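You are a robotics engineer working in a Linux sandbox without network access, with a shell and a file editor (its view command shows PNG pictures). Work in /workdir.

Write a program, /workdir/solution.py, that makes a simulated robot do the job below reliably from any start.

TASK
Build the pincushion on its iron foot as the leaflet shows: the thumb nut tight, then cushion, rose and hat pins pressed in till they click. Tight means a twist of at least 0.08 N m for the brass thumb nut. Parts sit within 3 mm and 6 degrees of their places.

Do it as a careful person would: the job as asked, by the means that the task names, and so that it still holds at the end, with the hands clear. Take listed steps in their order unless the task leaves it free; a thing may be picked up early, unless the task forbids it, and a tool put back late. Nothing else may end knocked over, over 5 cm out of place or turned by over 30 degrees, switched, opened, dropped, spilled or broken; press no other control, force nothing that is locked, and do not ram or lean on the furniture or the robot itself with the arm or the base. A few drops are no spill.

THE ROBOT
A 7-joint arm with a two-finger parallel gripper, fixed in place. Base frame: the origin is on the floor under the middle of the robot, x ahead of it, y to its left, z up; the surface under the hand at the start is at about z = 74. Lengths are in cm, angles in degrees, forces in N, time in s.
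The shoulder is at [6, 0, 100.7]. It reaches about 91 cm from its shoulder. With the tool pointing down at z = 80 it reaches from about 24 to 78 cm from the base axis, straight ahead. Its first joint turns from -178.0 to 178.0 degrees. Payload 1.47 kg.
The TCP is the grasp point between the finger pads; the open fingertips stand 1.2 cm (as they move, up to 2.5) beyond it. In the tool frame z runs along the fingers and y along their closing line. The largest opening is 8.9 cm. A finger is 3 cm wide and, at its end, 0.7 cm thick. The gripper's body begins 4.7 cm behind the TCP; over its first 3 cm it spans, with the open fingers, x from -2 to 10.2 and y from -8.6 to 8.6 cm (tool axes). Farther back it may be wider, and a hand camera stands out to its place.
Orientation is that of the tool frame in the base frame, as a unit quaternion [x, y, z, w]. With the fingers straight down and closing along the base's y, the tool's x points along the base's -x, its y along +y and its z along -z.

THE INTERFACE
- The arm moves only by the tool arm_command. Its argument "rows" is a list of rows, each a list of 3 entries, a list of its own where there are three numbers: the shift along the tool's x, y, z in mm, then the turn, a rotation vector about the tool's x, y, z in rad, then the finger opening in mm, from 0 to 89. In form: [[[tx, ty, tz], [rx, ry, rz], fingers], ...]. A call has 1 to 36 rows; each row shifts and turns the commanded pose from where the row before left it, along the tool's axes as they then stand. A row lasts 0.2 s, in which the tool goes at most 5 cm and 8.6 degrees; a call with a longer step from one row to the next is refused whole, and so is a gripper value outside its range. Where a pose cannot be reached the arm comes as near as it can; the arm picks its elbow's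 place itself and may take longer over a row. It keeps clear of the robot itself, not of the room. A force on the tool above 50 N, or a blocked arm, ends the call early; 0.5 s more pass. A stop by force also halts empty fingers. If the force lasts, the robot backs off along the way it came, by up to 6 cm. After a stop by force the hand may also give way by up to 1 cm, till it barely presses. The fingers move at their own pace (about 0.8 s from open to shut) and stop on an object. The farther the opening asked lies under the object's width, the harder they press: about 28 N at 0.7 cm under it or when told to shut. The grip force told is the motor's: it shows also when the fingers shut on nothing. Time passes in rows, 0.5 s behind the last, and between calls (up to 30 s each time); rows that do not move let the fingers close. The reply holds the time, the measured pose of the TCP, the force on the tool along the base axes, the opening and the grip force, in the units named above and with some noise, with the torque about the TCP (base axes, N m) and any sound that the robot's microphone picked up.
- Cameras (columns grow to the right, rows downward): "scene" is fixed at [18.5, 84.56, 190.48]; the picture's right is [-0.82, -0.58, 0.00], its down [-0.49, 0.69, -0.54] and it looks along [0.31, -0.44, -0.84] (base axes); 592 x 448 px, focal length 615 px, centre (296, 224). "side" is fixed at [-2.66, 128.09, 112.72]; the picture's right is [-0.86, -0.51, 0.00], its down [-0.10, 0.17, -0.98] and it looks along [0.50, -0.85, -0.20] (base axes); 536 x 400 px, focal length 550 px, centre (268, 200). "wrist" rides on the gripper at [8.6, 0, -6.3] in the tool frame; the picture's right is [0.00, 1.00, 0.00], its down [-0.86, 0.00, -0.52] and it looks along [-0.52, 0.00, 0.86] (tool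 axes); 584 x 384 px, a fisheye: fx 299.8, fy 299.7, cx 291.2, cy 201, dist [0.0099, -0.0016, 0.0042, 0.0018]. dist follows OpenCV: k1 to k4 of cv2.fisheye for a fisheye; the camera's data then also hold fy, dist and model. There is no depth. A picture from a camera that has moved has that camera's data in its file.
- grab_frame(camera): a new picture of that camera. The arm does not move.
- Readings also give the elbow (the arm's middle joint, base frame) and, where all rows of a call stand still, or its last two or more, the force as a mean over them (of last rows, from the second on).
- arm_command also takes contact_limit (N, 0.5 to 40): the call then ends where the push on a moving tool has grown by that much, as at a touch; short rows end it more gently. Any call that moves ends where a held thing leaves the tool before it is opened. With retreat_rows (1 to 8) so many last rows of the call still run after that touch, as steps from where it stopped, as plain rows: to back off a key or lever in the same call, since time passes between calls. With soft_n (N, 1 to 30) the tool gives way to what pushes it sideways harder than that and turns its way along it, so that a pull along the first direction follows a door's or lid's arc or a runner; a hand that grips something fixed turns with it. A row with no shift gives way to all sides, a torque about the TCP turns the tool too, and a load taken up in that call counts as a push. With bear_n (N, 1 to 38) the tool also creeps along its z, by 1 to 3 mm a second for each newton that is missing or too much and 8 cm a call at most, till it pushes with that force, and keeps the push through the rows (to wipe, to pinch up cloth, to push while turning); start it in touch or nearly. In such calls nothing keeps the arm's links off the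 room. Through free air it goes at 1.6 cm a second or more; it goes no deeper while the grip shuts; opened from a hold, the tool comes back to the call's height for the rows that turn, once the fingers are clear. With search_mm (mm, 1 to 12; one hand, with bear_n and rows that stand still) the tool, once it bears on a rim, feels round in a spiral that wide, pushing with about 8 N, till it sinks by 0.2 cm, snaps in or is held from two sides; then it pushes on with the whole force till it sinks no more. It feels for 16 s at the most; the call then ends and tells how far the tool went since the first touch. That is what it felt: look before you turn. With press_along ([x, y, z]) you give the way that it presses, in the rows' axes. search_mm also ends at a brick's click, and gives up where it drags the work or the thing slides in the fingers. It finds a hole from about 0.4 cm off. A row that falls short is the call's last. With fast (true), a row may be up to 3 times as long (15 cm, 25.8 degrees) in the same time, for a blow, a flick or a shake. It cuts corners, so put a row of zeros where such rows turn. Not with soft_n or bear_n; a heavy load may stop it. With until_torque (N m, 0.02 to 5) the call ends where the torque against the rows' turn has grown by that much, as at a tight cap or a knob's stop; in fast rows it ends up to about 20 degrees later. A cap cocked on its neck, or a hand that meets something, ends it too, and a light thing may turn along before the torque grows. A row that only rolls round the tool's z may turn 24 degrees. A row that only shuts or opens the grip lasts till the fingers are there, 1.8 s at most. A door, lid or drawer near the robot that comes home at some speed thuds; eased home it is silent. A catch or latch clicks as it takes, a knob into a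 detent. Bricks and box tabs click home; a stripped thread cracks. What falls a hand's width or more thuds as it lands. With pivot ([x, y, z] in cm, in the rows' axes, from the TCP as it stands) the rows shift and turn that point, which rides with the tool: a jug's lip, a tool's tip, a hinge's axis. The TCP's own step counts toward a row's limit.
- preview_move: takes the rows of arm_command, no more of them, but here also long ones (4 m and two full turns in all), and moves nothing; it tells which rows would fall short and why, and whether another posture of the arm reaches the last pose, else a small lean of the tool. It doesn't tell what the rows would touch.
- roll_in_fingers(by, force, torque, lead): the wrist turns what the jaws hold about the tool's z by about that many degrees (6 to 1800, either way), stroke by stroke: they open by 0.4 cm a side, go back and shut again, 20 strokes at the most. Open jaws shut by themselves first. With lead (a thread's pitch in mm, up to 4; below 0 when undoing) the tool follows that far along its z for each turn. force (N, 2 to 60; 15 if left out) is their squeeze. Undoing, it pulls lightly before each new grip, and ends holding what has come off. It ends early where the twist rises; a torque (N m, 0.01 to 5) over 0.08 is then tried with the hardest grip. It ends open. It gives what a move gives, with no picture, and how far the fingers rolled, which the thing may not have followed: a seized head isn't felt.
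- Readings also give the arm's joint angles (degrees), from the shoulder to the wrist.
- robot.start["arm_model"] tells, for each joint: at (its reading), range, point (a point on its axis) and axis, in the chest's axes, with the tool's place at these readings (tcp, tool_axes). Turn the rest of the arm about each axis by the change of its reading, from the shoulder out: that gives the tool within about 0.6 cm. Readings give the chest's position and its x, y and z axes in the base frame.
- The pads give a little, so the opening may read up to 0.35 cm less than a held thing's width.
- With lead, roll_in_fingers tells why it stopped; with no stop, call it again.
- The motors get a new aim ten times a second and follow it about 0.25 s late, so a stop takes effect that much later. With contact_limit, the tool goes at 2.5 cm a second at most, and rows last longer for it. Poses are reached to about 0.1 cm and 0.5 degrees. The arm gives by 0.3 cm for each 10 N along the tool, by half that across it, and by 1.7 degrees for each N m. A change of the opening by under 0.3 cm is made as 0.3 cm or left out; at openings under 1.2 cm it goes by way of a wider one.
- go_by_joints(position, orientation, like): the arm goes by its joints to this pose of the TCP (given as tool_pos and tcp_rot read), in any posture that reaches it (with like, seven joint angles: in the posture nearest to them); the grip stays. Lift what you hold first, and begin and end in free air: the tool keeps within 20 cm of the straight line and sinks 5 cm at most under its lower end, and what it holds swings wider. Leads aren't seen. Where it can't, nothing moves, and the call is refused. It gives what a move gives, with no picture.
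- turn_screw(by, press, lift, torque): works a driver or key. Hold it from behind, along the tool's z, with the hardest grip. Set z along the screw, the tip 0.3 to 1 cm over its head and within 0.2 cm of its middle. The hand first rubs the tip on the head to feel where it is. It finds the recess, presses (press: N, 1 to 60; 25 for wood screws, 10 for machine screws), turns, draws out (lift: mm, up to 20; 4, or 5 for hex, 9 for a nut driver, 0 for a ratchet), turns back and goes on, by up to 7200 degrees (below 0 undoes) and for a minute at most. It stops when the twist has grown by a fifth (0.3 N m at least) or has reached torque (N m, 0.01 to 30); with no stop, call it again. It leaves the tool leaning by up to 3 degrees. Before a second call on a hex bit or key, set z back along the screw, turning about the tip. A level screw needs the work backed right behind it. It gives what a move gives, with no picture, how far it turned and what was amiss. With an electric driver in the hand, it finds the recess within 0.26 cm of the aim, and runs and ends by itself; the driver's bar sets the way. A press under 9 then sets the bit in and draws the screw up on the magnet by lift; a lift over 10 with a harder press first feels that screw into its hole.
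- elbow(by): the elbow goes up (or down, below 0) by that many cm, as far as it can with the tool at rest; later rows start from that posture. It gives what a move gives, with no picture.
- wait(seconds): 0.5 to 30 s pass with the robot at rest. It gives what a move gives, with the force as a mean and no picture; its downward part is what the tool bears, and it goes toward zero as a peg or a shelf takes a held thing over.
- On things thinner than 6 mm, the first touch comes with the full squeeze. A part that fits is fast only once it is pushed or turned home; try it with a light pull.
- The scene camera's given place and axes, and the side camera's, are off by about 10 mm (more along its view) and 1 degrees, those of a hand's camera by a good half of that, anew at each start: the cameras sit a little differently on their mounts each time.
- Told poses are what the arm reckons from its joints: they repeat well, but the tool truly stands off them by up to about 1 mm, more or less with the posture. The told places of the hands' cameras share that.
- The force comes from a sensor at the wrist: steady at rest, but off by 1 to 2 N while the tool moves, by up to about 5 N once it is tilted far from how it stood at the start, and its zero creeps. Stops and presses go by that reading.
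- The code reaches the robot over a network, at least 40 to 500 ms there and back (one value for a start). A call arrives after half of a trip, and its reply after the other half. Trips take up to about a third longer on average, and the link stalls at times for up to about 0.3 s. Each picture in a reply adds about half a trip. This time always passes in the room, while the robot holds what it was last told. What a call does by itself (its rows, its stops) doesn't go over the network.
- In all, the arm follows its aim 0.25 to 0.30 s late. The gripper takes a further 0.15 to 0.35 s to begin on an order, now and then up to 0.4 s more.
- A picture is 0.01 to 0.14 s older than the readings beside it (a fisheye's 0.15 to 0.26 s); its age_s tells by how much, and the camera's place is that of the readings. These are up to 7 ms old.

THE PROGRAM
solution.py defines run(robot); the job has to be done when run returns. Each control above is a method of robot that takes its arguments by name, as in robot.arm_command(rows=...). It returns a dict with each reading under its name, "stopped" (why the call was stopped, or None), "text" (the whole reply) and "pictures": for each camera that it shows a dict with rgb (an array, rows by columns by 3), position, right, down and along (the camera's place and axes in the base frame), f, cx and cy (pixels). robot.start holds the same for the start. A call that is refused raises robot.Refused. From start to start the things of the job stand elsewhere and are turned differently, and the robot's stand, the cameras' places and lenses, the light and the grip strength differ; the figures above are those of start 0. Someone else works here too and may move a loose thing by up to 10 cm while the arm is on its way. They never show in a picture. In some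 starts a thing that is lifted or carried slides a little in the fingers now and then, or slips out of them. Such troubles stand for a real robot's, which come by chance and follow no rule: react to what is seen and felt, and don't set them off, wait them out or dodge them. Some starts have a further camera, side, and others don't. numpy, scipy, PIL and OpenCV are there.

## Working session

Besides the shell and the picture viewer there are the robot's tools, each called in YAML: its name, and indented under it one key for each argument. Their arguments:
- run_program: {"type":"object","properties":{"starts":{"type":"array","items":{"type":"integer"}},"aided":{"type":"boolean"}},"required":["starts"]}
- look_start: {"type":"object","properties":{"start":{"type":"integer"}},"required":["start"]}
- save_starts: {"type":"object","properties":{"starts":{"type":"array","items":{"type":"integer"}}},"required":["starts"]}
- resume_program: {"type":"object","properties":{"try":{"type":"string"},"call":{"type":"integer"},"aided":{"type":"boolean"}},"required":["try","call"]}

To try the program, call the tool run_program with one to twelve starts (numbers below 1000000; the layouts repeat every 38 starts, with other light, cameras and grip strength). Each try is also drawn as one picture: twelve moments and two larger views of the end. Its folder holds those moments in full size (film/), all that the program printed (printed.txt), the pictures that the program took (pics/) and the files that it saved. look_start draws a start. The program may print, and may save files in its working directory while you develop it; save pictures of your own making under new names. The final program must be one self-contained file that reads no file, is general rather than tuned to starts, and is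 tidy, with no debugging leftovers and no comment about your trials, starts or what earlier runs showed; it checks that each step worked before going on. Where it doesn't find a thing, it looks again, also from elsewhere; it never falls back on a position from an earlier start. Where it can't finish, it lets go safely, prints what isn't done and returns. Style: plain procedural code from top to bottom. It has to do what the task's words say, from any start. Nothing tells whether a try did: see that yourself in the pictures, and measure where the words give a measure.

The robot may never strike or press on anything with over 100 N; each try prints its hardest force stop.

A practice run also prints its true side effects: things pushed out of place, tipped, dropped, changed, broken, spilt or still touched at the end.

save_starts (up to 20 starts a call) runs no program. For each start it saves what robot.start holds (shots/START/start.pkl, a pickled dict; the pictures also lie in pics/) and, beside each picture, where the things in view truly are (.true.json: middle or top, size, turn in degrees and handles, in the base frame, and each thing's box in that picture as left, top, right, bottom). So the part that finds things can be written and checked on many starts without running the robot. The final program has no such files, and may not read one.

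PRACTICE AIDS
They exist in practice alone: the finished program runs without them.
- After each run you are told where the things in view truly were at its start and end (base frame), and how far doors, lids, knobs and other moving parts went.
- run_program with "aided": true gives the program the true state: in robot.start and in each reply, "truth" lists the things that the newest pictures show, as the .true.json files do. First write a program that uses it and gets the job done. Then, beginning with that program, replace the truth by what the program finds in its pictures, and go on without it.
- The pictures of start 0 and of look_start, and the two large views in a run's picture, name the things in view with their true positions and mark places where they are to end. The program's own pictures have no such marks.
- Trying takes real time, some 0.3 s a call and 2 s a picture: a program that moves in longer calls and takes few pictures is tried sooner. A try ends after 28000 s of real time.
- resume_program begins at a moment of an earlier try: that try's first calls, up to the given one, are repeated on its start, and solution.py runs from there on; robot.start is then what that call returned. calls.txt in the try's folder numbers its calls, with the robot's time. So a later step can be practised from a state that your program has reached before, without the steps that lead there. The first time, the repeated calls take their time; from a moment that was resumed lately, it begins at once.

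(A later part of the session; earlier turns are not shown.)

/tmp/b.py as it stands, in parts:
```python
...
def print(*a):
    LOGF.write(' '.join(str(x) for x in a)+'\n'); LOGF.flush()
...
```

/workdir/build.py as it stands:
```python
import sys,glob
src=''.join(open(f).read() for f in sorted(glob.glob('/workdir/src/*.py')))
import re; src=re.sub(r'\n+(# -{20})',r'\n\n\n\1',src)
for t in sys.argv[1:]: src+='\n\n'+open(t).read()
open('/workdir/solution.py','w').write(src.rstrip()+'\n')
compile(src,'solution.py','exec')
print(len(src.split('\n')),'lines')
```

```bash
cd /workdir && python3 build.py && (python3 -m pyflakes solution.py 2>&1 | head); python3 - <<'E'
import ast,re
s=open('/workdir/solution.py').read(); t=ast.parse(s)
names=[n.name for n in ast.walk(t) if isinstance(n,ast.FunctionDef)]+[x.id for n in t.body if isinstance(n,ast.Assign) for tg in n.targets for x in ast.walk(tg) if isinstance(x,ast.Name)]
print('unused',[n for n in names if len(re.findall(r'\b'+n+r'\b',s))<2]); print('dups',[n for n in set(names) if names.count(n)>1])
print('longest',max(map(len,s.split('\n'))),'lines',s.count('\n'))
keys=set(re.findall(r"S\['([^']+)'\]",s)); print({k:len(re.findall("'"+k+"'",s)) for k in keys})
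print(re.findall(r'.*(?:open\(|truth|dbg|pickle|print).*',s))
E
cat src/b_cam.py src/d_fit.py
```

```text
1627 lines
python3.13: No module named pyflakes
unused []
dups ['prior']
longest 129 lines 1626
{'grip': 7, 'eyelets': 5, 'held': 8, 'board': 23, 'chest': 4, 'lens shift': 3, 'lens place': 3, 'width': 12, 'q': 9, 'lilac': 5, 'table': 4, 'opening': 12, 'board axes': 9, 'clicks': 11, 'done': 7, 'rod': 10, 'dice': 3, 'R': 24, 'arm': 4, 'drawings': 5, 'lens axes': 3, 'leaflet': 4, 'p': 45, 'leaflet reach': 3, 'aim': 5, 'load': 2, 'poses': 23, 'leaflet axes': 4}
["        print('Stopped early:', error)", "    print('Not done: ' + ', '.join(left) if left else 'The pincushion is built.')"]
# ---------------------------------------------------------------- pictures

def view_of(picture):
    """A picture with the camera's told pose and the colours on a logarithmic scale."""
    log = np.log(cv2.GaussianBlur(np.float32(picture['rgb']), (0, 0), 0.7) + 8)
    axes = Rotation.from_matrix(np.transpose([picture['right'], picture['down'], picture['along']])).as_matrix()
    return dict(picture, log=log, told=(np.array(picture['position'], float), axes))


def lens_of(view, shift=None):
    """Place and axes of the camera, corrected for how it truly sits on the hand."""
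    place, axes = view['told']
    if 'dist' not in view:
        return place, axes
    shift = S['lens shift'] if shift is None else shift
    return place + axes @ shift[:3], axes @ Rotation.from_rotvec(shift[3:6]).as_matrix()


def project(view, X, shift=None):
    """The pixels at which the view shows these points."""
    place, axes = lens_of(view, shift)
    Y = (X - place) @ axes
    if 'dist' not in view:
        return Y[..., :2] / np.maximum(Y[..., 2:], 1e-3) * view['f'] + [view['cx'], view['cy']]
    r = np.hypot(Y[..., 0], Y[..., 1]) + 1e-9
    theta = np.arctan2(r, Y[..., 2])
    t, k = theta * theta, view['dist']
    scale = theta * (1 + t * (k[0] + t * (k[1] + t * (k[2] + t * k[3])))) / r
    return Y[..., :2] * scale[..., None] * [view['f'], view['fy']] + [view['cx'], view['cy']]


def sample(image, pixels):
    """The image's values at arrays of pixel positions; zero outside of it."""
    flat = np.float32(pixels).reshape(-1, 2)
    n = len(flat)
    flat = np.vstack([flat, np.zeros((-n % 1024, 2), np.float32)]).reshape(-1, 1024, 2)
    values = cv2.remap(image, flat, None, cv2.INTER_LINEAR).reshape((-1,) + image.shape[2:])
    return values[:n].reshape(pixels.shape[:-1] + image.shape[2:])


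def open_pixels(view):
    """One where the picture shows the scene, zero on the fingers and beyond the lens's circle."""
    mask = np.zeros(view['rgb'].shape[:2], np.uint8)
    if 'dist' not in view:
        return np.float32(mask + 1)
    mask[4:-4, 4:-4] = 1
    rows, columns = np.indices(mask.shape)
    mask[np.hypot(columns - view['cx'], rows - view['cy']) > 315] = 0
    tip = fingertip(view['width'])
    for side in (-1, 1):
        for shape in (((0, 0), (0.75, 0), (0, 3.9), (1.5, 3.9)), ((0, 3.9), (1.9, 3.9), (1.0, 6), (4.2, 6))):
            corners = [(x, side * (view['width'] / 2 + y), tip - back) for y, back in shape for x in (-1.55, 1.55)]
            outline = cv2.convexHull(np.int32(project(view, view['p'] + np.array(corners) @ view['R'].T)))
            cv2.fillConvexPoly(mask, outline, 0)
            cv2.polylines(mask, [outline], True, 0, 6)
    return np.float32(mask)


def look(robot):
    """A new view from the hand's camera, with the tool's pose at that moment."""
    view = dict(view_of(robot.grab_frame(camera='wrist')['pictures']['wrist']), width=S['width'], holding=S['held'])
    view['R'] = view['told'][1] @ S['lens axes'].T
    view['p'] = view['told'][0] - view['R'] @ S['lens place']
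    return view


# ---------------------------------------------------------------- the board and the leaflet

def find_board(views):
    """Middle of the lilac board, from where the views show lilac beside the green table; None if they don't."""
    x, y = np.arange(20, 100, 0.5), np.arange(-70, 80, 0.5)
    plane = np.stack(grid(x, y, [TABLE + BOARD[2]]), -1).reshape(len(x), len(y), 3)
    votes, weight = np.zeros((2, len(x), len(y)))
    for view in views:
        pixels = project(view, plane)
        tone = sample(cv2.GaussianBlur(view['log'], (0, 0), 1.5), pixels) @ MIX
        seen = (sample(open_pixels(view), pixels) > 0.99) & (tone[..., 0] > 3.9)
        if seen.any():
            table = np.median(tone[seen & (tone[..., 2] >= np.percentile(tone[seen, 2], 70))], 0)
            _, blueness, greenness = np.moveaxis(tone - table, -1, 0)
            votes += seen & (blueness > -0.1) & (greenness < -0.1)
            weight += seen
    votes = np.float32(np.where(weight > 0, votes / np.maximum(weight, 1) - 0.4, 0))
    cover = cv2.blur(votes, (int(4 * BOARD[1]) - 1, int(4 * BOARD[0]) - 1))
    if cover.max() < 0.12:
        return None
    return plane[cover > cover.max() - 0.004].mean(0)


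def fit_outline(views, outline, start, spread, reaches):
    """Fit parameters so that the outline's points lie where the pictures grow brighter along its normals."""
    x, masks = start.copy(), [open_pixels(view) for view in views]
    for reach in reaches:
        A, b = [], []
        steps = np.arange(-reach - 1, reach + 1.1, 0.5)
        for view, mask in zip(views, masks):
            pixels, beside, outside = outline(view, x)
            along = unit(beside - pixels)
            normal = along[:, ::-1] * [1, -1]
            normal *= np.sign(((outside - pixels) * normal).sum(1))[:, None]
            line = pixels[:, None] + steps[:, None] * normal[:, None]
            profile = sum(sample(view['log'], line + o * along[:, None])[..., 1] for o in (-1.5, 0, 1.5)) / 3
            rise = profile[:, 2:] - profile[:, :-2]
            i, j = np.arange(len(rise)), rise[:, 1:-1].argmax(1) + 1
            bend = np.minimum(rise[i, j - 1] - 2 * rise[i, j] + rise[i, j + 1], -1e-6)
            offset = steps[j + 1] + np.clip(0.25 * (rise[i, j - 1] - rise[i, j + 1]) / bend, -0.5, 0.5)
            good = (sample(mask, line).min(1) > 0.99) & (rise[i, j] > 0.025) & (profile.min(1) > 3.7)
            J = [((outline(view, x + 1e-4 * e)[0] - pixels) * normal).sum(1) / 1e-4 for e in np.eye(len(x))]
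            A.append(np.transpose(J)[good])
            b.append(offset[good])
        A, b, step = np.vstack(A), np.concatenate(b), np.zeros(len(x))
        for cut in (reach, 0.6 * reach, 0.4 * reach):
            weight = np.clip(1 - ((b - A @ step) / max(cut, 1)) ** 2, 0, 1) ** 2
            step = np.linalg.solve(A.T @ (A * weight[:, None]) + np.diag(spread ** -2.0),
                                   A.T @ (weight * b) + (start - x) / spread ** 2)
        x = x + step
    return x, weight.sum() / max(len(b), 100)


def board_outline(view, x):
    """The inner edge of the board's pale border; x is the lens shift, the board's place and turn, the border."""
    a, b = np.arange(-11, 11.1, 0.5), np.arange(-26.5, 26.6, 0.5)
    half = np.array(BOARD[:2]) - x[10]
    points = np.array([(s * half[0], y, 0) for s in (-1, 1) for y in b] + [(y, s * half[1], 0) for s in (-1, 1) for y in a])
    normals = np.repeat([-EX, EX, -EY, EY], [len(b), len(b), len(a), len(a)], 0)
    points = np.stack([points, points + 0.01 * np.cross(EZ, normals), points + 0.01 * normals])
    return project(view, points @ turn(EZ, x[9]).T + x[6:9], x)


def leaflet_outline(view, x):
    """The lower edge and the sides of the leaflet; x is the middle of that edge and its turn."""
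    up = turn(EY, LEAFLET[2]) @ EZ
    a, b = np.arange(-20, 20.1, 1.0), np.arange(1, 12.1, 0.5)
    points = np.array([y * EY for y in a] + [s * LEAFLET[0] * EY + h * up for s in (-1, 1) for h in b])
    counts = [len(a), len(b), len(b)]
    points = np.stack([points, points + 0.01 * np.repeat([EY, up, up], counts, 0),
                       points + 0.01 * np.repeat([up, EY, -EY], counts, 0)])
    return project(view, points @ turn(EZ, x[2]).T + [x[0], x[1], TABLE + 0.55])


def set_board(middle, yaw):
    """Note the board's pose; till the leaflet is measured, all the room behind the board counts as taken by it."""
    S['board'], S['board axes'], S['rod'], S['eyelets'] = middle, turn(EZ, yaw), middle + ROD * EZ, turn(EZ, yaw) @ EY
    S['leaflet'], S['leaflet axes'], S['leaflet reach'] = middle + [BOARD[0], 0, -BOARD[2]], np.eye(3), 60.0


def measure_board(views):
    """Find how the wrist camera sits on the hand together with the board's exact pose; True if they fit."""
    start = np.r_[np.zeros(6), S['board'], 0, 0.6]
    spread = np.r_[0.5, 0.5, 0.5, 0.01, 0.01, 0.01, 3, 3, 0.02, 3, 0.1]
    x, share = fit_outline(views, board_outline, start, spread, (16, 13, 10, 8, 6, 4, 3, 2, 2, 2))
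    if share > 0.6:
        S['lens shift'] = x[:6]
        set_board(x[6:9], x[9])
    return share > 0.6


def measure_leaflet(views):
    """Find the leaflet behind the board."""
    places = np.stack(grid(np.arange(13, 24, 0.5), np.arange(-15, 15, 0.5), [0]), -1) + S['board'] * [1, 1, 0]
    contrast = np.zeros(len(places))
    for view in views:
        mask = open_pixels(view)
        edge, _, inside = np.swapaxes([leaflet_outline(view, x) for x in places], 0, 1)
        sides = np.stack([edge + 4 * unit(inside - edge), edge - 4 * unit(inside - edge)])
        light = sample(view['log'], sides)[..., 0]
        contrast += (np.clip(light[0] - light[1], -0.3, 0.3) * (sample(mask, sides).min(0) > 0.99)).sum(1)
    x, share = fit_outline(views, leaflet_outline, places[contrast.argmax()], np.array([2.0, 2, 3]), (8, 6, 4, 3, 3))
    if share > 0.5:
        S['leaflet'], S['leaflet axes'] = np.array([x[0] - 0.3, x[1], TABLE]), turn(EZ, x[2])
        S['leaflet reach'] = LEAFLET[0]


# ---------------------------------------------------------------- seeing the parts

MIX = np.float32([[0.3, 0.5, 0.2], [-1, -0.15, 1], [-0.73, 0.98, -0.28]]).T   # from log colours to tones
SHADOW = (-0.38, -0.13, -0.005, 0.1, 0.05, 0.005)                                # what a shadow adds to a tone
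CRISP = {'rose': 0.3}               # how far the edges of a ragged part can be trusted
FOCAL = 450.0                       # focal length of the straightened cut-outs that parts are matched in
SHEET = 128                         # points in a part's drawing, for its edges and for its faces each


def likeness(tone, material, change=0):
    """Log likelihood of the tones for a material."""
    mean, spread = np.float32(np.add(TONES[material], change)).reshape(2, 3)
    return -4 * np.log1p((((tone - mean) / spread) ** 2).sum(-1) / 5) - np.log(spread).sum()


def backdrop(view):
    """What the picture would show without the parts, as names of materials, and where that is the board's top."""
    rows, columns = np.indices(view['rgb'].shape[:2])[:, ::2, ::2] + 0.5
    flat = np.stack([(columns - view['cx']) / view['f'], (rows - view['cy']) / view['fy']], -1)
    theta = np.linspace(0, 1.5, 60)
    bent = theta * np.polyval(np.r_[view['dist'][::-1], 1], theta ** 2)
    theta = np.interp(np.linalg.norm(flat, axis=-1), bent, theta)[..., None]
    place, axes = lens_of(view)
    rays = np.concatenate([unit(flat) * np.sin(theta), np.cos(theta)], -1) @ axes.T

    def hits(origin, frame, middle, half):
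        ends = (np.array([-1, 1])[:, None, None, None] * half + middle - (place - origin) @ frame) / (rays @ frame + 1e-12)
        return np.maximum(ends.min(0).max(-1), 0) < ends.max(0).min(-1)

    board = S['board'], S['board axes']
    names = np.where(hits(*board, (0, 0, -BOARD[2]), DESK + (0.01,)), 'table', 'any').astype('U6')
    names[hits(*board, (0, 0, -BOARD[2] / 2), (BOARD[0] + 0.05, BOARD[1] + 0.05, BOARD[2] / 2))] = 'border'
    names[hits(*board, (0, 0, 0), (BOARD[0] - 0.7, BOARD[1] - 0.7, 0.01))] = 'lilac'
    leaning = S['leaflet axes'] @ turn(EY, LEAFLET[2])
    names[hits(S['leaflet'], leaning, (1, 0, 15.3), (1, LEAFLET[0] + 0.2, 15.3))] = 'paper'
    for half in ((5.1, 5.1, 1.2), (2.5, 2.5, 3), (0.5, 0.5, ROD + 0.2)):
        names[hits(*board, (0, 0, half[2] / 2), np.multiply(half, (1, 1, 0.5)))] = 'any'
    for x, y in HOLDERS:
        names[hits(*board, (x, y, 0.75), (0.65, 0.65, 0.75))] = 'any'
    return names.repeat(2, 0).repeat(2, 1), hits(*board, (0, 0, 0), (BOARD[0], BOARD[1], 0.01)).repeat(2, 0).repeat(2, 1)


def study(view):
    """Maps of the view: its tones under even light, how well the bare work place explains them, open pixels, bare board."""
    if 'maps' in view:
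        return view['maps']
    names, on_board = backdrop(view)
    free = open_pixels(view)
    names[free == 0] = 'black'
    tone = view['log'] @ MIX
    plain = (names == 'lilac') | (names == 'table')
    light = tone - np.where((names == 'lilac')[..., None], TONES['lilac'][:3], TONES['table'][:3])
    usual = np.median(light[plain], 0) if plain.any() else np.median(light, (0, 1))
    weight = plain * np.exp(-(((light - usual) / [0.6, 0.25, 0.06]) ** 2).sum(-1))
    sums = cv2.resize(np.float32(np.dstack([(light - usual) * weight[..., None], weight])), None, fx=0.25, fy=0.25,
                      interpolation=cv2.INTER_AREA)
    sums = cv2.resize(cv2.GaussianBlur(sums, (0, 0), 7), free.shape[::-1])
    tone = np.float32(tone - usual - sums[..., :3] / (sums[..., 3:] + 0.03))
    bare = np.full(free.shape, -99, np.float32)
    for material in np.unique(names[::4, ::4]):
        near = cv2.dilate(np.uint8(names == material), np.ones((3, 3))) > 0
        bare[near] = np.max([bare[near], likeness(tone[near], material),
                             likeness(tone[near], material, SHADOW) - 1], 0)
    if view['holding']:
        free = np.pad(np.ones_like(free[4:-4, 4:-4]), 4)
    on_board &= ~np.isin(names, ['any', 'paper'])
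    view['maps'] = np.float32(np.dstack([tone, np.maximum(bare, likeness(tone, 'any') - 3), free, on_board]))
    return view['maps']


def evidence(maps, material):
    """How much better the material explains each pixel than the bare work place does."""
    like = np.max([likeness(maps[..., :3], one) for one in material.split()], 0)
    return np.tanh((like - maps[..., 3]) / 3) * maps[..., 4]


def drawings(kind, distance):
    """For each height of view, points on the part's visible edges and faces, with the viewer towards its +x."""
    if (kind, distance) in S['drawings']:
        return S['drawings'][kind, distance]
    corners, materials = profile_of(kind), [point[2] for point in PROFILES[kind]]
    runs = np.roll(corners, -1, 0) - corners
    lengths, normals = np.linalg.norm(runs, axis=1), unit(runs)[:, ::-1] * [1, -1]
    marked = (angle(normals, np.roll(normals, 1, 0)) > 40) | (np.array(materials) != np.roll(materials, 1))
    solid = cv2.erode(cv2.fillPoly(np.zeros((800, 400), np.uint8), [np.int32(corners * 100 + [0, 400])], 1), np.ones((5, 5)))
    counts = np.ceil(lengths / 0.15).astype(int)
    run = np.repeat(np.arange(len(runs)), counts)
    spots = corners[run] + runs[run] * np.concatenate([(np.arange(n) + 0.5) / n for n in counts])[:, None]
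    ring = np.radians(np.arange(3, 360, 6.0))

    def spun(flat, bearing):
        return np.stack([flat[:, 0] * np.cos(bearing), flat[:, 0] * np.sin(bearing), flat[:, 1]], -1)

    def pick(points, weights, eye):
        keep = np.flatnonzero(weights > 0)
        path = points[keep, None] + unit(eye - points[keep])[:, None] * (0.06 * 1.16 ** np.arange(32))[:, None]
        cells = np.int32(np.clip([100 * path[..., 2] + 400, 100 * np.hypot(path[..., 0], path[..., 1])], 0, [[[799]], [[399]]]))
        keep = keep[~solid[cells[0], cells[1]].any(1)]
        total = np.cumsum(weights[keep])
        return keep[np.searchsorted(total, (np.arange(SHEET) + 0.5) / SHEET * total[-1])], total[-1]

    sheets = []
    for height in np.radians(np.arange(-90, 91, 5)):
        eye = distance * np.array([np.cos(height) + 1e-3, 0, np.sin(height)])
        i, bearing = grid(np.arange(len(corners)), ring)
        rims = spun(corners[i], bearing)
        before, after = [(spun(normals[j], bearing) * (eye - rims)).sum(1) > 0 for j in (i - 1, i)]
        rim_lengths = corners[i, 0] * np.radians(6) * ((before != after) | (marked[i] & before))
        cosine = (spots[:, 0] - normals[run, 1] * (eye[2] - spots[:, 1]) / (normals[run, 0] + 1e-9)) / eye[0]
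        j, side = grid(np.arange(len(run)), [-1, 1])
        grazed = side * np.arccos(np.clip(cosine[j], -1, 1))
        edges = np.vstack([rims, spun(spots[j], grazed)])
        ways = np.vstack([unit(np.cross(EZ, rims)), spun(unit(runs)[run[j]], grazed)])
        weights = np.r_[rim_lengths, ((lengths / counts)[run] * (np.abs(cosine) < 1) * (normals[run, 0] > 0))[j]]
        e, length = pick(edges, weights * np.linalg.norm(np.cross(ways, unit(eye - edges)), axis=1), eye)
        j, bearing = grid(np.arange(len(run)), ring)
        faces = spun(spots[j], bearing)
        facing = (spun(normals[run[j]], bearing) * unit(eye - faces)).sum(1)
        f, area = pick(faces, facing * spots[j, 0] * np.radians(6) * (lengths / counts)[run[j]], eye)
        shades = np.searchsorted(sorted(set(materials)), materials)[run[j[f]]]
        sheets.append((np.float32(np.vstack([edges[e], edges[e] + 0.01 * ways[e], faces[f]])), shades, length, area))
    S['drawings'][kind, distance] = [np.array(column) for column in zip(*sheets)]
    return S['drawings'][kind, distance]


def cut_out(view, kind, middle, reach):
    """The view round a spot, straightened, as maps of edges and of materials at three grades of blur."""
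    place = lens_of(view)[0]
    ahead, distance = unit(middle - place), np.linalg.norm(middle - place)
    axes = np.stack([across(ahead), np.cross(ahead, across(ahead)), ahead], 1)
    n = int(reach * FOCAL / distance)
    spots = np.moveaxis(np.indices((2 * n + 1, 2 * n + 1))[::-1], 0, -1)
    pixels = project(view, place + np.dstack([spots - n, np.full(spots.shape[:2], FOCAL)]) @ axes.T)
    maps = np.dstack([sample(study(view)[..., i:i + 3].copy(), pixels) for i in (0, 3)])
    maps[..., 4] = maps[..., 4] > 0.99
    if maps[n // 2:-n // 2, n // 2:-n // 2, 4].mean() < 0.4:
        return None
    tone = cv2.GaussianBlur(maps[..., :3] * np.float32([1, 0.6, 1.6]), (0, 0), 0.9)
    gy, gx = np.gradient(tone, axis=(0, 1))
    doubled = ((gx + 1j * gy) ** 2).sum(-1)
    slope, bearing = np.float32(np.sqrt(np.abs(doubled))), np.angle(doubled)
    step = np.dstack([np.cos(bearing / 2), np.sin(bearing / 2)])
    ridge = (slope >= sample(slope, spots + step)) & (slope > sample(slope, spots - step))
    edges = ridge * slope ** 2 / (slope ** 2 + 0.018 ** 2) * cv2.erode(maps[..., 4], np.ones((5, 5)))
    edges = np.float32(edges[..., None] * np.dstack([np.cos(bearing), np.sin(bearing)]))
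    shades = [evidence(maps, material) for material in sorted({point[2] for point in PROFILES[kind]})]
    grades = []
    for blur in np.maximum(np.array([0.25, 0.11, 0.04]) * FOCAL / distance, [2.5, 1.8, 1.2]):
        grades.append((np.dstack([cv2.GaussianBlur(edges, (0, 0), blur) * np.float32(2.2 * blur), maps[..., 4:]]),
                       np.vstack([np.dstack([cv2.GaussianBlur(s, (0, 0), 0.6 * blur), maps[..., 5]]) for s in shades])))
    sheets = drawings(kind, min((12, 19, 32), key=lambda d: abs(d - distance)))
    return {'place': place, 'axes': axes, 'n': n, 'grades': grades, 'sheets': sheets}


def agreement(cut, grade, poses):
    """For poses (middle and axis): the part's edges and colours found in the cut-out, and how much of it is in sight."""
    middle, axis = poses[:, :3], unit(poses[:, 3:])
    eye = cut['place'] - middle
    side = unit(np.cross(axis, eye))
    frame = np.stack([np.cross(side, axis), side, axis], 1)
    points, shades, length, area = cut['sheets']
    k = np.int32(np.round((180 - angle(eye, axis)) / 5))
    frame = np.concatenate([frame @ cut['axes'], frame[..., 2:]], 2)
    Y = points[k] @ np.float32(frame) + np.float32(np.c_[-eye @ cut['axes'], middle[:, 2] - S['board'][2]])[:, None]
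    pixels = np.clip(Y[..., :2] / Y[..., 2:3] * np.float32(FOCAL) + cut['n'], 0, 2 * cut['n'])
    low = Y[..., 3] < -0.05
    dx, dy = np.moveaxis(pixels[:, SHEET:2 * SHEET] - pixels[:, :SHEET], -1, 0)
    c, s, free, board = np.moveaxis(sample(cut['grades'][grade][0], pixels[:, :SHEET]), -1, 0)
    free = free * (1 - board * low[:, :SHEET])
    edges = (free * (np.clip((c * (dy * dy - dx * dx) - 2 * s * dx * dy) / (dx * dx + dy * dy + 1e-9), -0.2, 1) - 0.15)).mean(1)
    pixels[:, 2 * SHEET:, 1] += shades[k] * (2 * cut['n'] + 1)
    shade, board = np.moveaxis(sample(cut['grades'][grade][1], pixels[:, 2 * SHEET:]), -1, 0)
    colours = (shade * (1 - board * low[:, 2 * SHEET:])).mean(1)
    return np.array([edges * length[k] / length.mean(), colours * area[k] / area.mean(), free.mean(1)])


def climb(score, guesses, spread, rounds, tries):
    """The guesses evolved towards a higher score, the best first; spread shapes the first steps."""
    x, shape = np.array(guesses), np.tile(np.eye(6), (len(guesses), 1, 1))
    ranks = np.log(tries // 5 + 0.5) - np.log(np.arange(1, tries // 5 + 1))
    ranks /= ranks.sum()
    for _ in range(rounds):
        noise = S['dice'].standard_normal((len(x), tries // 2, 6))
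        steps = np.concatenate([noise, -noise], 1) @ np.swapaxes(np.linalg.cholesky(shape), 1, 2)
        order = np.argsort(-score((x[:, None] + steps @ spread).reshape(-1, 6)).reshape(len(x), -1), 1)
        best = np.take_along_axis(steps, order[:, :len(ranks), None], 1)
        x = x + ranks @ best @ spread
        x[:, 3:] = unit(x[:, 3:])
        shape = 0.45 * shape + 0.55 * np.swapaxes(best, 1, 2) @ (ranks[:, None] * best) + 1e-6 * np.eye(6)
    return x[np.argsort(-score(x))]


def sphere(count):
    """Evenly spread directions."""
    height = 1 - (np.arange(count) + 0.5) * 2 / count
    bearing = np.arange(count) * np.pi * (3 - np.sqrt(5))
    return np.stack([np.sqrt(1 - height ** 2) * np.cos(bearing), np.sqrt(1 - height ** 2) * np.sin(bearing), height], 1)


def gap_under(name, poses):
    """How far the part would hover over the table or the board in these poses; below zero it would cut into them."""
    corners, axis = profile_of(name), unit(poses[:, 3:])
    side = unit(np.cross(axis, EZ + 1e-4 * EX))
    bearing = np.radians(np.arange(0, 360, 22.5))[:, None, None]
    spokes = np.cos(bearing) * side + np.sin(bearing) * np.cross(axis, side)
    points = poses[:, :3] + corners[:, 0, None, None, None] * spokes + corners[:, 1, None, None, None] * axis
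    return to_ground(points).min((0, 1))


def fit(name, views, pose, spread, anyhow=False, prior=None, tint=1.0):
    """The part's pose near a guess, as middle and axis, and how well the views bear it out.

    spread shapes the search steps. With anyhow, every direction of the axis is tried. prior rates poses beforehand.
    tint is how much the part's colours count beside its edges.
    """
    kind = kind_of(name)
    wide = np.linalg.norm(spread[:3], axis=1).max()
    cuts = [cut_out(view, kind, pose[:3], np.linalg.norm(size_of(kind)) + 0.4 + 2.5 * wide) for view in views]
    cuts = [cut for cut in cuts if cut]
    if len(cuts) < max(1, min(2, len(views))):
        return pose, -1.0

    def scorer(grade, colour):
        def score(poses):
            found = sum(agreement(cut, grade, poses) for cut in cuts) / len(cuts)
            return CRISP.get(kind, 1) * found[0] + tint * colour * found[1] + (prior(poses) if prior else 0)
        return score

    guesses = np.tile(pose, (3, 1))
    if anyhow:
        axes = np.vstack([[EZ, EZ, -EZ], sphere(36)])
        guesses = climb(scorer(0, 1.2), np.c_[np.tile(pose[:3], (len(axes), 1)), axes], spread, 3, 16)[:14]
    guesses = climb(scorer(0, 1.0), guesses, spread * (0.5 if anyhow else 1), 4, 30)[:8]
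    guesses = climb(scorer(1, 0.7), guesses, spread * 0.12 / wide, 5, 30)[:3]
    guesses = climb(scorer(2, 0.5), guesses, spread * 0.05 / wide, 9, 40)
    edges, colours, sight = sum(agreement(cut, 2, guesses[:1]) for cut in cuts)[:, 0]
    return guesses[0], (CRISP.get(kind, 1) * edges + 0.4 * tint * colours) / max(sight, 0.7 * len(cuts))


def steps_of(name, shift, lean):
    """Search steps of this size in place, and of this many cm at the part's rim in its direction."""
    return np.diag([shift] * 3 + [lean / np.linalg.norm(size_of(name))] * 3)
```

```bash
cd /workdir && python3 build.py && cp solution.py final_b.py && rm -rf src_b && cp -r src src_b && md5sum solution.py
```

```text
1627 lines
61027fa84230b91037101eb8edbe5dc1  solution.py
```

run_program:
  starts: [112,113,114,115,116,117,118,119,120,121,122,123]

```text
start 112: the program ran to its end; ended at 1259 s after 510 calls; force stops 0; side effects: none; picture: runs/027_start112/film.png
truly, at the start (base frame, cm): lace bobbin middle [76.5, 6.2, 77.3], turned 98.0 degrees; pearl collar middle [72.3, 29.7, 75.7], turned -86.0 degrees; green ribbon bobbin middle [67.0, 39.7, 75.7], turned -173.0 degrees; tart tin middle [75.5, -5.1, 75.7], turned 28.0 degrees; brass thumb nut middle [78.1, -11.9, 75.2], turned 71.0 degrees; velvet cushion middle [55.2, -3.2, 77.0], turned -137.0 degrees; ivory paper rose middle [53.4, 12.5, 76.2], turned -172.0 degrees; pearl hat pin middle [59.0, -11.5, 78.4], turned -90.0 degrees; pearl hat pin middle [59.0, -16.3, 78.4], turned -90.0 degrees; iron foot middle [64.5, 8.0, 81.7], turned -90.0 degrees; lilac project board middle [64.5, 8.0, 75.3], turned -90.0 degrees
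truly, at the end (base frame, cm): lace bobbin middle [64.6, 8.1, 80.3], turned 86.0 degrees; pearl collar middle [64.6, 8.0, 83.1], turned -92.0 degrees; green ribbon bobbin middle [64.5, 8.1, 85.2], turned 168.0 degrees; tart tin middle [64.5, 8.1, 87.3], turned 63.0 degrees; brass thumb nut middle [64.6, 8.0, 88.1], turned 139.0 degrees; velvet cushion middle [64.5, 8.1, 88.9], turned -93.0 degrees; ivory paper rose middle [64.5, 8.0, 91.0], turned 176.0 degrees; pearl hat pin middle [64.6, 10.1, 92.6], turned -66.0 degrees; pearl hat pin middle [64.4, 6.0, 92.6], turned -172.0 degrees; iron foot middle [64.6, 8.0, 81.7], turned -90.0 degrees; lilac project board middle [64.5, 8.0, 75.3], turned -90.0 degrees
The pincushion is built.

start 113: the program ran to its end; ended at 1184 s after 444 calls; force stops 0; side effects: none; picture: runs/027_start113/film.png
truly, at the start (base frame, cm): lace bobbin middle [68.4, 15.6, 77.3], turned 72.0 degrees; pearl collar middle [59.9, 33.0, 75.7], turned 167.0 degrees; green ribbon bobbin middle [59.0, 16.3, 76.6], turned 25.0 degrees; tart tin middle [68.9, -2.9, 75.7], turned -94.0 degrees; brass thumb nut middle [71.2, -11.8, 76.1], turned -120.0 degrees; velvet cushion middle [63.6, -21.8, 76.5], turned 58.0 degrees; ivory paper rose middle [50.7, 17.1, 76.2], turned 81.0 degrees; pearl hat pin middle [54.0, -11.5, 78.4], turned -90.0 degrees; pearl hat pin middle [54.0, -16.3, 78.4], turned -90.0 degrees; iron foot middle [59.5, 8.0, 81.7], turned -90.0 degrees; lilac project board middle [59.5, 8.0, 75.3], turned -90.0 degrees
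truly, at the end (base frame, cm): lace bobbin middle [59.5, 7.9, 80.3], turned 77.0 degrees; pearl collar middle [59.5, 8.0, 83.1], turned 151.0 degrees; green ribbon bobbin middle [59.5, 8.0, 85.2], turned -42.0 degrees; tart tin middle [59.5, 8.0, 87.3], turned -68.0 degrees; brass thumb nut middle [59.5, 8.0, 88.1], turned -102.0 degrees; velvet cushion middle [59.5, 8.0, 88.9], turned 88.0 degrees; ivory paper rose middle [59.4, 8.0, 91.0], turned 74.0 degrees; pearl hat pin middle [59.4, 5.9, 92.6], turned -79.0 degrees; pearl hat pin middle [59.6, 10.1, 92.6], turned -35.0 degrees; iron foot middle [59.5, 8.0, 81.7], turned -91.0 degrees; lilac project board middle [59.5, 8.0, 75.3], turned -90.0 degrees
The pincushion is built.

start 114: the program ran to its end; ended at 1185 s after 469 calls; force stops 0; side effects: none; picture: runs/027_start114/film.png
truly, at the start (base frame, cm): lace bobbin middle [61.4, 42.5, 77.3], turned -100.0 degrees; pearl collar middle [55.1, 48.5, 75.7], turned 18.0 degrees; green ribbon bobbin middle [71.8, 25.5, 76.6], turned -177.0 degrees; tart tin middle [68.8, 17.4, 75.7], turned -7.0 degrees; brass thumb nut middle [73.2, 9.7, 75.0], turned 106.0 degrees; velvet cushion middle [64.9, -2.6, 75.9], turned 142.0 degrees; ivory paper rose middle [47.2, 51.9, 76.2], turned 146.0 degrees; pearl hat pin middle [54.0, 8.5, 78.4], turned -90.0 degrees; pearl hat pin middle [54.0, 3.7, 78.4], turned -90.0 degrees
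truly, at the end (base frame, cm): lace bobbin middle [59.5, 28.0, 80.3], turned -114.0 degrees; pearl collar middle [59.5, 28.1, 83.1], turned 58.0 degrees; green ribbon bobbin middle [59.5, 28.0, 85.2], turned 163.0 degrees; tart tin middle [59.5, 28.1, 87.3], turned -16.0 degrees; brass thumb nut middle [59.5, 28.0, 88.1], turned 135.0 degrees; velvet cushion middle [59.5, 28.1, 88.9], turned -90.0 degrees; ivory paper rose middle [59.5, 28.0, 91.0], turned 123.0 degrees; pearl hat pin middle [59.6, 26.0, 92.6], turned -71.0 degrees; pearl hat pin middle [59.6, 30.1, 92.6], turned -60.0 degrees; iron foot middle [59.5, 28.0, 81.7], turned -91.0 degrees; lilac project board middle [59.5, 28.0, 75.3], turned -90.0 degrees
The pincushion is built.

start 115: the program ran to its end; ended at 1124 s after 443 calls; force stops 0; side effects: none; picture: runs/027_start115/film.png
truly, at the start (base frame, cm): lace bobbin middle [68.4, 42.7, 77.3], turned -13.0 degrees; pearl collar middle [67.1, 35.3, 75.7], turned 87.0 degrees; green ribbon bobbin middle [61.9, 15.3, 76.6], turned 73.0 degrees; tart tin middle [70.3, 10.7, 75.7], turned -19.0 degrees; brass thumb nut middle [68.1, 1.4, 76.1], turned -5.0 degrees; velvet cushion middle [47.4, 10.6, 77.0], turned -150.0 degrees; ivory paper rose middle [43.4, 25.6, 75.1], turned -125.0 degrees; pearl hat pin middle [54.0, 3.5, 78.4], turned -90.0 degrees; pearl hat pin middle [54.0, -1.3, 78.4], turned -90.0 degrees; iron foot middle [59.5, 23.0, 81.7], turned -90.0 degrees; lilac project board middle [59.5, 23.0, 75.3], turned -90.0 degrees
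truly, at the end (base frame, cm): lace bobbin middle [59.5, 23.0, 80.3], turned -26.0 degrees; pearl collar middle [59.5, 23.0, 83.1], turned 87.0 degrees; green ribbon bobbin middle [59.6, 23.0, 85.2], turned 30.0 degrees; tart tin middle [59.5, 23.0, 87.3], turned -27.0 degrees; brass thumb nut middle [59.5, 23.0, 88.1], turned 25.0 degrees; velvet cushion middle [59.5, 23.0, 88.9], turned -91.0 degrees; ivory paper rose middle [59.6, 23.0, 91.0], turned -136.0 degrees; pearl hat pin middle [59.5, 21.0, 92.6], turned -75.0 degrees; pearl hat pin middle [59.6, 25.1, 92.6], turned -61.0 degrees; iron foot middle [59.5, 23.0, 81.7], turned -90.0 degrees; lilac project board middle [59.5, 23.0, 75.3], turned -90.0 degrees
The pincushion is built.

start 116: the program ran to its end; ended at 1237 s after 470 calls; force stops 0; side effects: none; picture: runs/027_start116/film.png
truly, at the start (base frame, cm): lace bobbin middle [68.4, 20.0, 77.3], turned -105.0 degrees; pearl collar middle [68.5, 33.3, 75.7], turned -13.0 degrees; green ribbon bobbin middle [60.1, 26.8, 76.6], turned -112.0 degrees; tart tin middle [70.6, -5.8, 75.7], turned 17.0 degrees; brass thumb nut middle [75.5, -14.2, 75.0], turned 64.0 degrees; velvet cushion middle [61.5, -24.7, 75.9], turned -62.0 degrees; ivory paper rose middle [50.5, 32.5, 76.2], turned 38.0 degrees; pearl hat pin middle [54.0, -11.5, 78.4], turned -90.0 degrees; pearl hat pin middle [54.0, -16.3, 78.4], turned -90.0 degrees; iron foot middle [59.5, 8.0, 81.7], turned -90.0 degrees; lilac project board middle [59.5, 8.0, 75.3], turned -90.0 degrees
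truly, at the end (base frame, cm): lace bobbin middle [59.4, 8.0, 80.3], turned -110.0 degrees; pearl collar middle [59.5, 7.9, 83.1], turned -22.0 degrees; green ribbon bobbin middle [59.5, 8.0, 85.2], turned -133.0 degrees; tart tin middle [59.5, 8.0, 87.3], turned 47.0 degrees; brass thumb nut middle [59.5, 8.0, 88.1], turned -118.0 degrees; velvet cushion middle [59.5, 8.0, 88.9], turned -90.0 degrees; ivory paper rose middle [59.5, 8.1, 91.0], turned -43.0 degrees; pearl hat pin middle [59.5, 5.9, 92.6], turned -76.0 degrees; pearl hat pin middle [59.5, 10.1, 92.6], turned -31.0 degrees; iron foot middle [59.5, 8.0, 81.7], turned -90.0 degrees; lilac project board middle [59.5, 8.0, 75.3], turned -90.0 degrees
The pincushion is built.

start 117: the program ran to its end; ended at 1301 s after 610 calls; force stops 0; side effects: none; picture: runs/027_start117/film.png
truly, at the start (base frame, cm): lace bobbin middle [53.8, 29.4, 77.3], turned 131.0 degrees; pearl collar middle [69.6, 30.9, 75.7], turned -76.0 degrees; green ribbon bobbin middle [58.7, 47.8, 76.0], turned 169.0 degrees; tart tin middle [65.5, 6.0, 75.7], turned -90.0 degrees; brass thumb nut middle [65.1, 0.4, 76.1], turned -170.0 degrees; velvet cushion middle [71.7, -9.5, 76.7], turned -79.0 degrees; ivory paper rose middle [47.0, 18.0, 76.2], turned 56.0 degrees; pearl hat pin middle [54.0, -1.5, 78.4], turned -90.0 degrees; pearl hat pin middle [54.0, -6.3, 78.4], turned -90.0 degrees; iron foot middle [59.5, 18.0, 81.7], turned -90.0 degrees; lilac project board middle [59.5, 18.0, 75.3], turned -90.0 degrees
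truly, at the end (base frame, cm): lace bobbin middle [59.5, 18.0, 80.3], turned 116.0 degrees; pearl collar middle [59.5, 18.0, 83.1], turned -100.0 degrees; green ribbon bobbin middle [59.5, 18.0, 85.2], turned 117.0 degrees; tart tin middle [59.5, 18.1, 87.3], turned -136.0 degrees; brass thumb nut middle [59.5, 18.0, 88.1], turned -165.0 degrees; velvet cushion middle [59.5, 18.1, 88.9], turned -91.0 degrees; ivory paper rose middle [59.4, 18.1, 91.0], turned 48.0 degrees; pearl hat pin middle [59.5, 16.0, 92.6], turned -60.0 degrees; pearl hat pin middle [59.5, 20.1, 92.6], turned -64.0 degrees; iron foot middle [59.5, 18.0, 81.7], turned -90.0 degrees; lilac project board middle [59.5, 18.0, 75.3], turned -90.0 degrees
The pincushion is built.

start 118: the program ran to its end; ended at 1189 s after 454 calls; force stops 0; side effects: none; picture: runs/027_start118/film.png
truly, at the start (base frame, cm): lace bobbin middle [61.6, 42.5, 76.9], turned -155.0 degrees; pearl collar middle [67.9, 37.3, 75.7], turned -37.0 degrees; green ribbon bobbin middle [60.8, 32.3, 76.6], turned 11.0 degrees; tart tin middle [68.7, -2.5, 75.7], turned 86.0 degrees; brass thumb nut middle [76.8, -5.1, 76.1], turned 114.0 degrees; velvet cushion middle [72.9, -16.5, 76.6], turned -132.0 degrees; ivory paper rose middle [54.2, 27.1, 76.2], turned 90.0 degrees; pearl hat pin middle [59.0, -6.5, 78.4], turned -90.0 degrees; pearl hat pin middle [59.0, -11.3, 78.4], turned -90.0 degrees; iron foot middle [64.5, 13.0, 81.7], turned -90.0 degrees
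truly, at the end (base frame, cm): lace bobbin middle [64.4, 12.9, 80.3], turned 175.0 degrees; pearl collar middle [64.4, 13.0, 83.1], turned -54.0 degrees; green ribbon bobbin middle [64.5, 13.0, 85.2], turned 38.0 degrees; tart tin middle [64.5, 13.0, 87.3], turned 102.0 degrees; brass thumb nut middle [64.5, 13.0, 88.1], turned -178.0 degrees; velvet cushion middle [64.5, 13.0, 88.9], turned -88.0 degrees; ivory paper rose middle [64.4, 13.0, 91.0], turned 88.0 degrees; pearl hat pin middle [64.6, 11.0, 92.6], turned -64.0 degrees; pearl hat pin middle [64.4, 15.1, 92.6], turned -31.0 degrees; iron foot middle [64.5, 13.0, 81.7], turned -90.0 degrees; lilac project board middle [64.5, 13.0, 75.3], turned -90.0 degrees
The pincushion is built.

start 119: the program ran to its end; ended at 1449 s after 579 calls; force stops 0; side effects: none; picture: runs/027_start119/film.png
truly, at the start (base frame, cm): lace bobbin middle [63.2, 40.0, 76.2], turned -1.0 degrees; pearl collar middle [70.9, 26.6, 75.7], turned -14.0 degrees; green ribbon bobbin middle [62.2, 25.1, 76.6], turned 13.0 degrees; tart tin middle [64.0, -4.9, 75.7], turned 175.0 degrees; brass thumb nut middle [71.6, -4.8, 76.1], turned -127.0 degrees; velvet cushion middle [70.6, -19.1, 77.0], turned -115.0 degrees; ivory paper rose middle [45.8, 16.2, 74.9], turned 21.0 degrees; pearl hat pin middle [54.0, -11.5, 78.4], turned -90.0 degrees; pearl hat pin middle [54.0, -16.3, 78.4], turned -90.0 degrees; iron foot middle [59.5, 8.0, 81.7], turned -90.0 degrees; lilac project board middle [59.5, 8.0, 75.3], turned -90.0 degrees; pincushion leaflet middle [86.2, 6.2, 87.3], turned -89.0 degrees
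truly, at the end (base frame, cm): lace bobbin middle [59.5, 8.0, 80.3], turned 175.0 degrees; pearl collar middle [59.6, 7.9, 83.1], turned -28.0 degrees; green ribbon bobbin middle [59.6, 8.0, 85.2], turned -3.0 degrees; tart tin middle [59.5, 7.9, 87.3], turned -162.0 degrees; brass thumb nut middle [59.6, 8.0, 88.1], turned -72.0 degrees; velvet cushion middle [59.5, 7.9, 88.9], turned -93.0 degrees; ivory paper rose middle [59.6, 8.0, 91.0], turned -19.0 degrees; pearl hat pin middle [59.5, 5.8, 92.6], turned -12.0 degrees; pearl hat pin middle [59.7, 10.0, 92.6], turned -35.0 degrees; iron foot middle [59.6, 8.0, 81.7], turned -90.0 degrees; lilac project board middle [59.5, 8.0, 75.3], turned -90.0 degrees
The pincushion is built.

start 120: the program ran to its end; ended at 1132 s after 468 calls; force stops 0; side effects: none; picture: runs/027_start120/film.png
truly, at the start (base frame, cm): lace bobbin middle [56.9, 49.9, 77.3], turned 89.0 degrees; pearl collar middle [67.6, 43.4, 75.7], turned 116.0 degrees; green ribbon bobbin middle [60.5, 36.5, 76.6], turned -133.0 degrees; tart tin middle [63.6, 12.6, 75.7], turned 89.0 degrees; brass thumb nut middle [63.7, 3.0, 76.1], turned -35.0 degrees; velvet cushion middle [51.8, 12.1, 77.0], turned 10.0 degrees; ivory paper rose middle [45.1, 47.4, 75.1], turned 51.0 degrees; pearl hat pin middle [54.0, 3.5, 78.4], turned -90.0 degrees; pearl hat pin middle [54.0, -1.3, 78.4], turned -90.0 degrees; iron foot middle [59.5, 23.0, 81.7], turned -90.0 degrees; lilac project board middle [59.5, 23.0, 75.3], turned -90.0 degrees
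truly, at the end (base frame, cm): lace bobbin middle [59.5, 23.1, 80.3], turned 63.0 degrees; pearl collar middle [59.5, 23.1, 83.1], turned 102.0 degrees; green ribbon bobbin middle [59.5, 23.1, 85.2], turned -152.0 degrees; tart tin middle [59.5, 23.1, 87.3], turned 55.0 degrees; brass thumb nut middle [59.5, 23.1, 88.1], turned -2.0 degrees; velvet cushion middle [59.5, 23.1, 88.9], turned -92.0 degrees; ivory paper rose middle [59.4, 23.1, 91.0], turned 63.0 degrees; pearl hat pin middle [59.4, 21.1, 92.6], turned -75.0 degrees; pearl hat pin middle [59.5, 25.2, 92.6], turned -59.0 degrees; iron foot middle [59.5, 23.1, 81.7], turned -90.0 degrees; lilac project board middle [59.5, 23.0, 75.3], turned -90.0 degrees
The pincushion is built.

start 121: the program ran to its end; ended at 1130 s after 477 calls; force stops 0; side effects: none; picture: runs/027_start121/film.png
truly, at the start (base frame, cm): lace bobbin middle [58.1, 53.4, 76.2], turned -152.0 degrees; pearl collar middle [54.3, 36.8, 75.7], turned 85.0 degrees; green ribbon bobbin middle [53.7, 31.4, 76.6], turned -127.0 degrees; tart tin middle [65.5, 11.0, 75.7], turned -90.0 degrees; brass thumb nut middle [71.7, 2.9, 76.1], turned 121.0 degrees; velvet cushion middle [67.1, -4.9, 77.0], turned -126.0 degrees; ivory paper rose middle [44.0, 30.1, 75.1], turned 147.0 degrees; pearl hat pin middle [54.0, 3.5, 78.4], turned -90.0 degrees; pearl hat pin middle [54.0, -1.3, 78.4], turned -90.0 degrees; iron foot middle [59.5, 23.0, 81.7], turned -90.0 degrees; lilac project board middle [59.5, 23.0, 75.3], turned -90.0 degrees
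truly, at the end (base frame, cm): lace bobbin middle [59.5, 23.0, 80.3], turned -172.0 degrees; pearl collar middle [59.6, 23.0, 83.1], turned 55.0 degrees; green ribbon bobbin middle [59.6, 23.0, 85.2], turned -127.0 degrees; tart tin middle [59.5, 23.0, 87.3], turned -70.0 degrees; brass thumb nut middle [59.5, 23.0, 88.1], turned 171.0 degrees; velvet cushion middle [59.5, 23.0, 88.9], turned -90.0 degrees; ivory paper rose middle [59.5, 23.0, 91.0], turned 134.0 degrees; pearl hat pin middle [59.5, 21.0, 92.6], turned -60.0 degrees; pearl hat pin middle [59.5, 25.1, 92.6], turned -59.0 degrees; iron foot middle [59.5, 23.0, 81.7], turned -90.0 degrees; lilac project board middle [59.5, 23.0, 75.3], turned -90.0 degrees
The pincushion is built.

start 122: the program ran to its end; ended at 1091 s after 434 calls; force stops 0; side effects: none; picture: runs/027_start122/film.png
truly, at the start (base frame, cm): lace bobbin middle [54.6, 39.9, 77.3], turned -178.0 degrees; pearl collar middle [60.4, 36.1, 75.7], turned 39.0 degrees; green ribbon bobbin middle [56.0, 27.5, 76.6], turned 77.0 degrees; tart tin middle [68.5, -1.2, 75.7], turned -174.0 degrees; brass thumb nut middle [65.5, -7.5, 76.1], turned -90.0 degrees; velvet cushion middle [67.0, -15.9, 76.7], turned -100.0 degrees; ivory paper rose middle [44.7, 26.3, 75.1], turned -102.0 degrees; pearl hat pin middle [54.0, -6.5, 78.4], turned -90.0 degrees; pearl hat pin middle [54.0, -11.3, 78.4], turned -90.0 degrees; iron foot middle [59.5, 13.0, 81.7], turned -90.0 degrees; lilac project board middle [59.5, 13.0, 75.3], turned -90.0 degrees
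truly, at the end (base frame, cm): lace bobbin middle [59.6, 13.0, 80.3], turned 157.0 degrees; pearl collar middle [59.5, 13.0, 83.1], turned 16.0 degrees; green ribbon bobbin middle [59.5, 13.0, 85.2], turned 52.0 degrees; tart tin middle [59.5, 13.0, 87.3], turned -171.0 degrees; brass thumb nut middle [59.5, 13.0, 88.1], turned -60.0 degrees; velvet cushion middle [59.5, 13.0, 88.9], turned -91.0 degrees; ivory paper rose middle [59.6, 13.0, 91.0], turned -93.0 degrees; pearl hat pin middle [59.5, 11.0, 92.6], turned -64.0 degrees; pearl hat pin middle [59.6, 15.1, 92.6], turned -34.0 degrees; iron foot middle [59.5, 13.0, 81.7], turned -91.0 degrees; lilac project board middle [59.5, 13.0, 75.3], turned -90.0 degrees
The pincushion is built.

start 123: the program ran to its end; ended at 1255 s after 446 calls; force stops 0; side effects: none; picture: runs/027_start123/film.png
truly, at the start (base frame, cm): lace bobbin middle [74.4, 4.3, 77.0], turned 153.0 degrees; pearl collar middle [69.7, -7.4, 75.7], turned 111.0 degrees; green ribbon bobbin middle [56.7, 12.2, 76.6], turned 74.0 degrees; tart tin middle [68.0, -15.7, 75.7], turned 106.0 degrees; brass thumb nut middle [69.4, -23.0, 76.1], turned 83.0 degrees; velvet cushion middle [54.5, -14.0, 77.0], turned -90.0 degrees; ivory paper rose middle [45.8, 17.2, 74.9], turned 37.0 degrees; pearl hat pin middle [54.0, -21.5, 78.4], turned -90.0 degrees; pearl hat pin middle [54.0, -26.3, 78.4], turned -90.0 degrees
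truly, at the end (base frame, cm): lace bobbin middle [59.5, -2.0, 80.3], turned 54.0 degrees; pearl collar middle [59.5, -2.0, 83.1], turned 142.0 degrees; green ribbon bobbin middle [59.5, -1.9, 85.2], turned 65.0 degrees; tart tin middle [59.5, -1.9, 87.3], turned 116.0 degrees; brass thumb nut middle [59.5, -2.0, 88.1], turned 104.0 degrees; velvet cushion middle [59.5, -1.9, 88.9], turned -89.0 degrees; ivory paper rose middle [59.5, -1.9, 91.0], turned -6.0 degrees; pearl hat pin middle [59.6, -4.0, 92.6], turned -72.0 degrees; pearl hat pin middle [59.5, 0.1, 92.6], turned -48.0 degrees; iron foot middle [59.5, -2.0, 81.7], turned -91.0 degrees; lilac project board middle [59.5, -2.0, 75.3], turned -90.0 degrees
The pincushion is built.
```

```bash
cd /workdir && md5sum solution.py final_b.py && ls -d runs/027* && for d in runs/027_start*; do echo "== $d: $(wc -l < $d/calls.txt) calls"; cat $d/printed.txt | tail -5; done; ls runs/027_start117; head -20 runs/027_start117/calls.txt
```

```text
61027fa84230b91037101eb8edbe5dc1  solution.py
61027fa84230b91037101eb8edbe5dc1  final_b.py
runs/027_start112
runs/027_start113
runs/027_start114
runs/027_start115
runs/027_start116
runs/027_start117
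runs/027_start118
runs/027_start119
runs/027_start120
runs/027_start121
runs/027_start122
runs/027_start123
== runs/027_start112: 510 calls
The pincushion is built.
== runs/027_start113: 444 calls
The pincushion is built.
== runs/027_start114: 469 calls
The pincushion is built.
== runs/027_start115: 443 calls
The pincushion is built.
== runs/027_start116: 470 calls
The pincushion is built.
== runs/027_start117: 610 calls
The pincushion is built.
== runs/027_start118: 454 calls
The pincushion is built.
== runs/027_start119: 579 calls
The pincushion is built.
== runs/027_start120: 468 calls
The pincushion is built.
== runs/027_start121: 477 calls
The pincushion is built.
== runs/027_start122: 434 calls
The pincushion is built.
== runs/027_start123: 446 calls
The pincushion is built.
calls.txt
film
film.png
pics
printed.txt
solution.py
1 5.6 s go_by_joints
2 6.6 s arm_command
3 8.9 s arm_command
4 8.9 s grab_frame
5 14.4 s arm_command
6 14.4 s grab_frame
7 19.5 s arm_command
8 19.6 s grab_frame
9 22.2 s arm_command
10 22.3 s grab_frame
11 26.6 s arm_command
12 26.6 s grab_frame
13 30.5 s arm_command
14 30.5 s grab_frame
15 34.4 s arm_command
16 34.5 s grab_frame
17 38.7 s arm_command
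18 38.8 s grab_frame
19 43.1 s arm_command
20 43.1 s grab_frame
```

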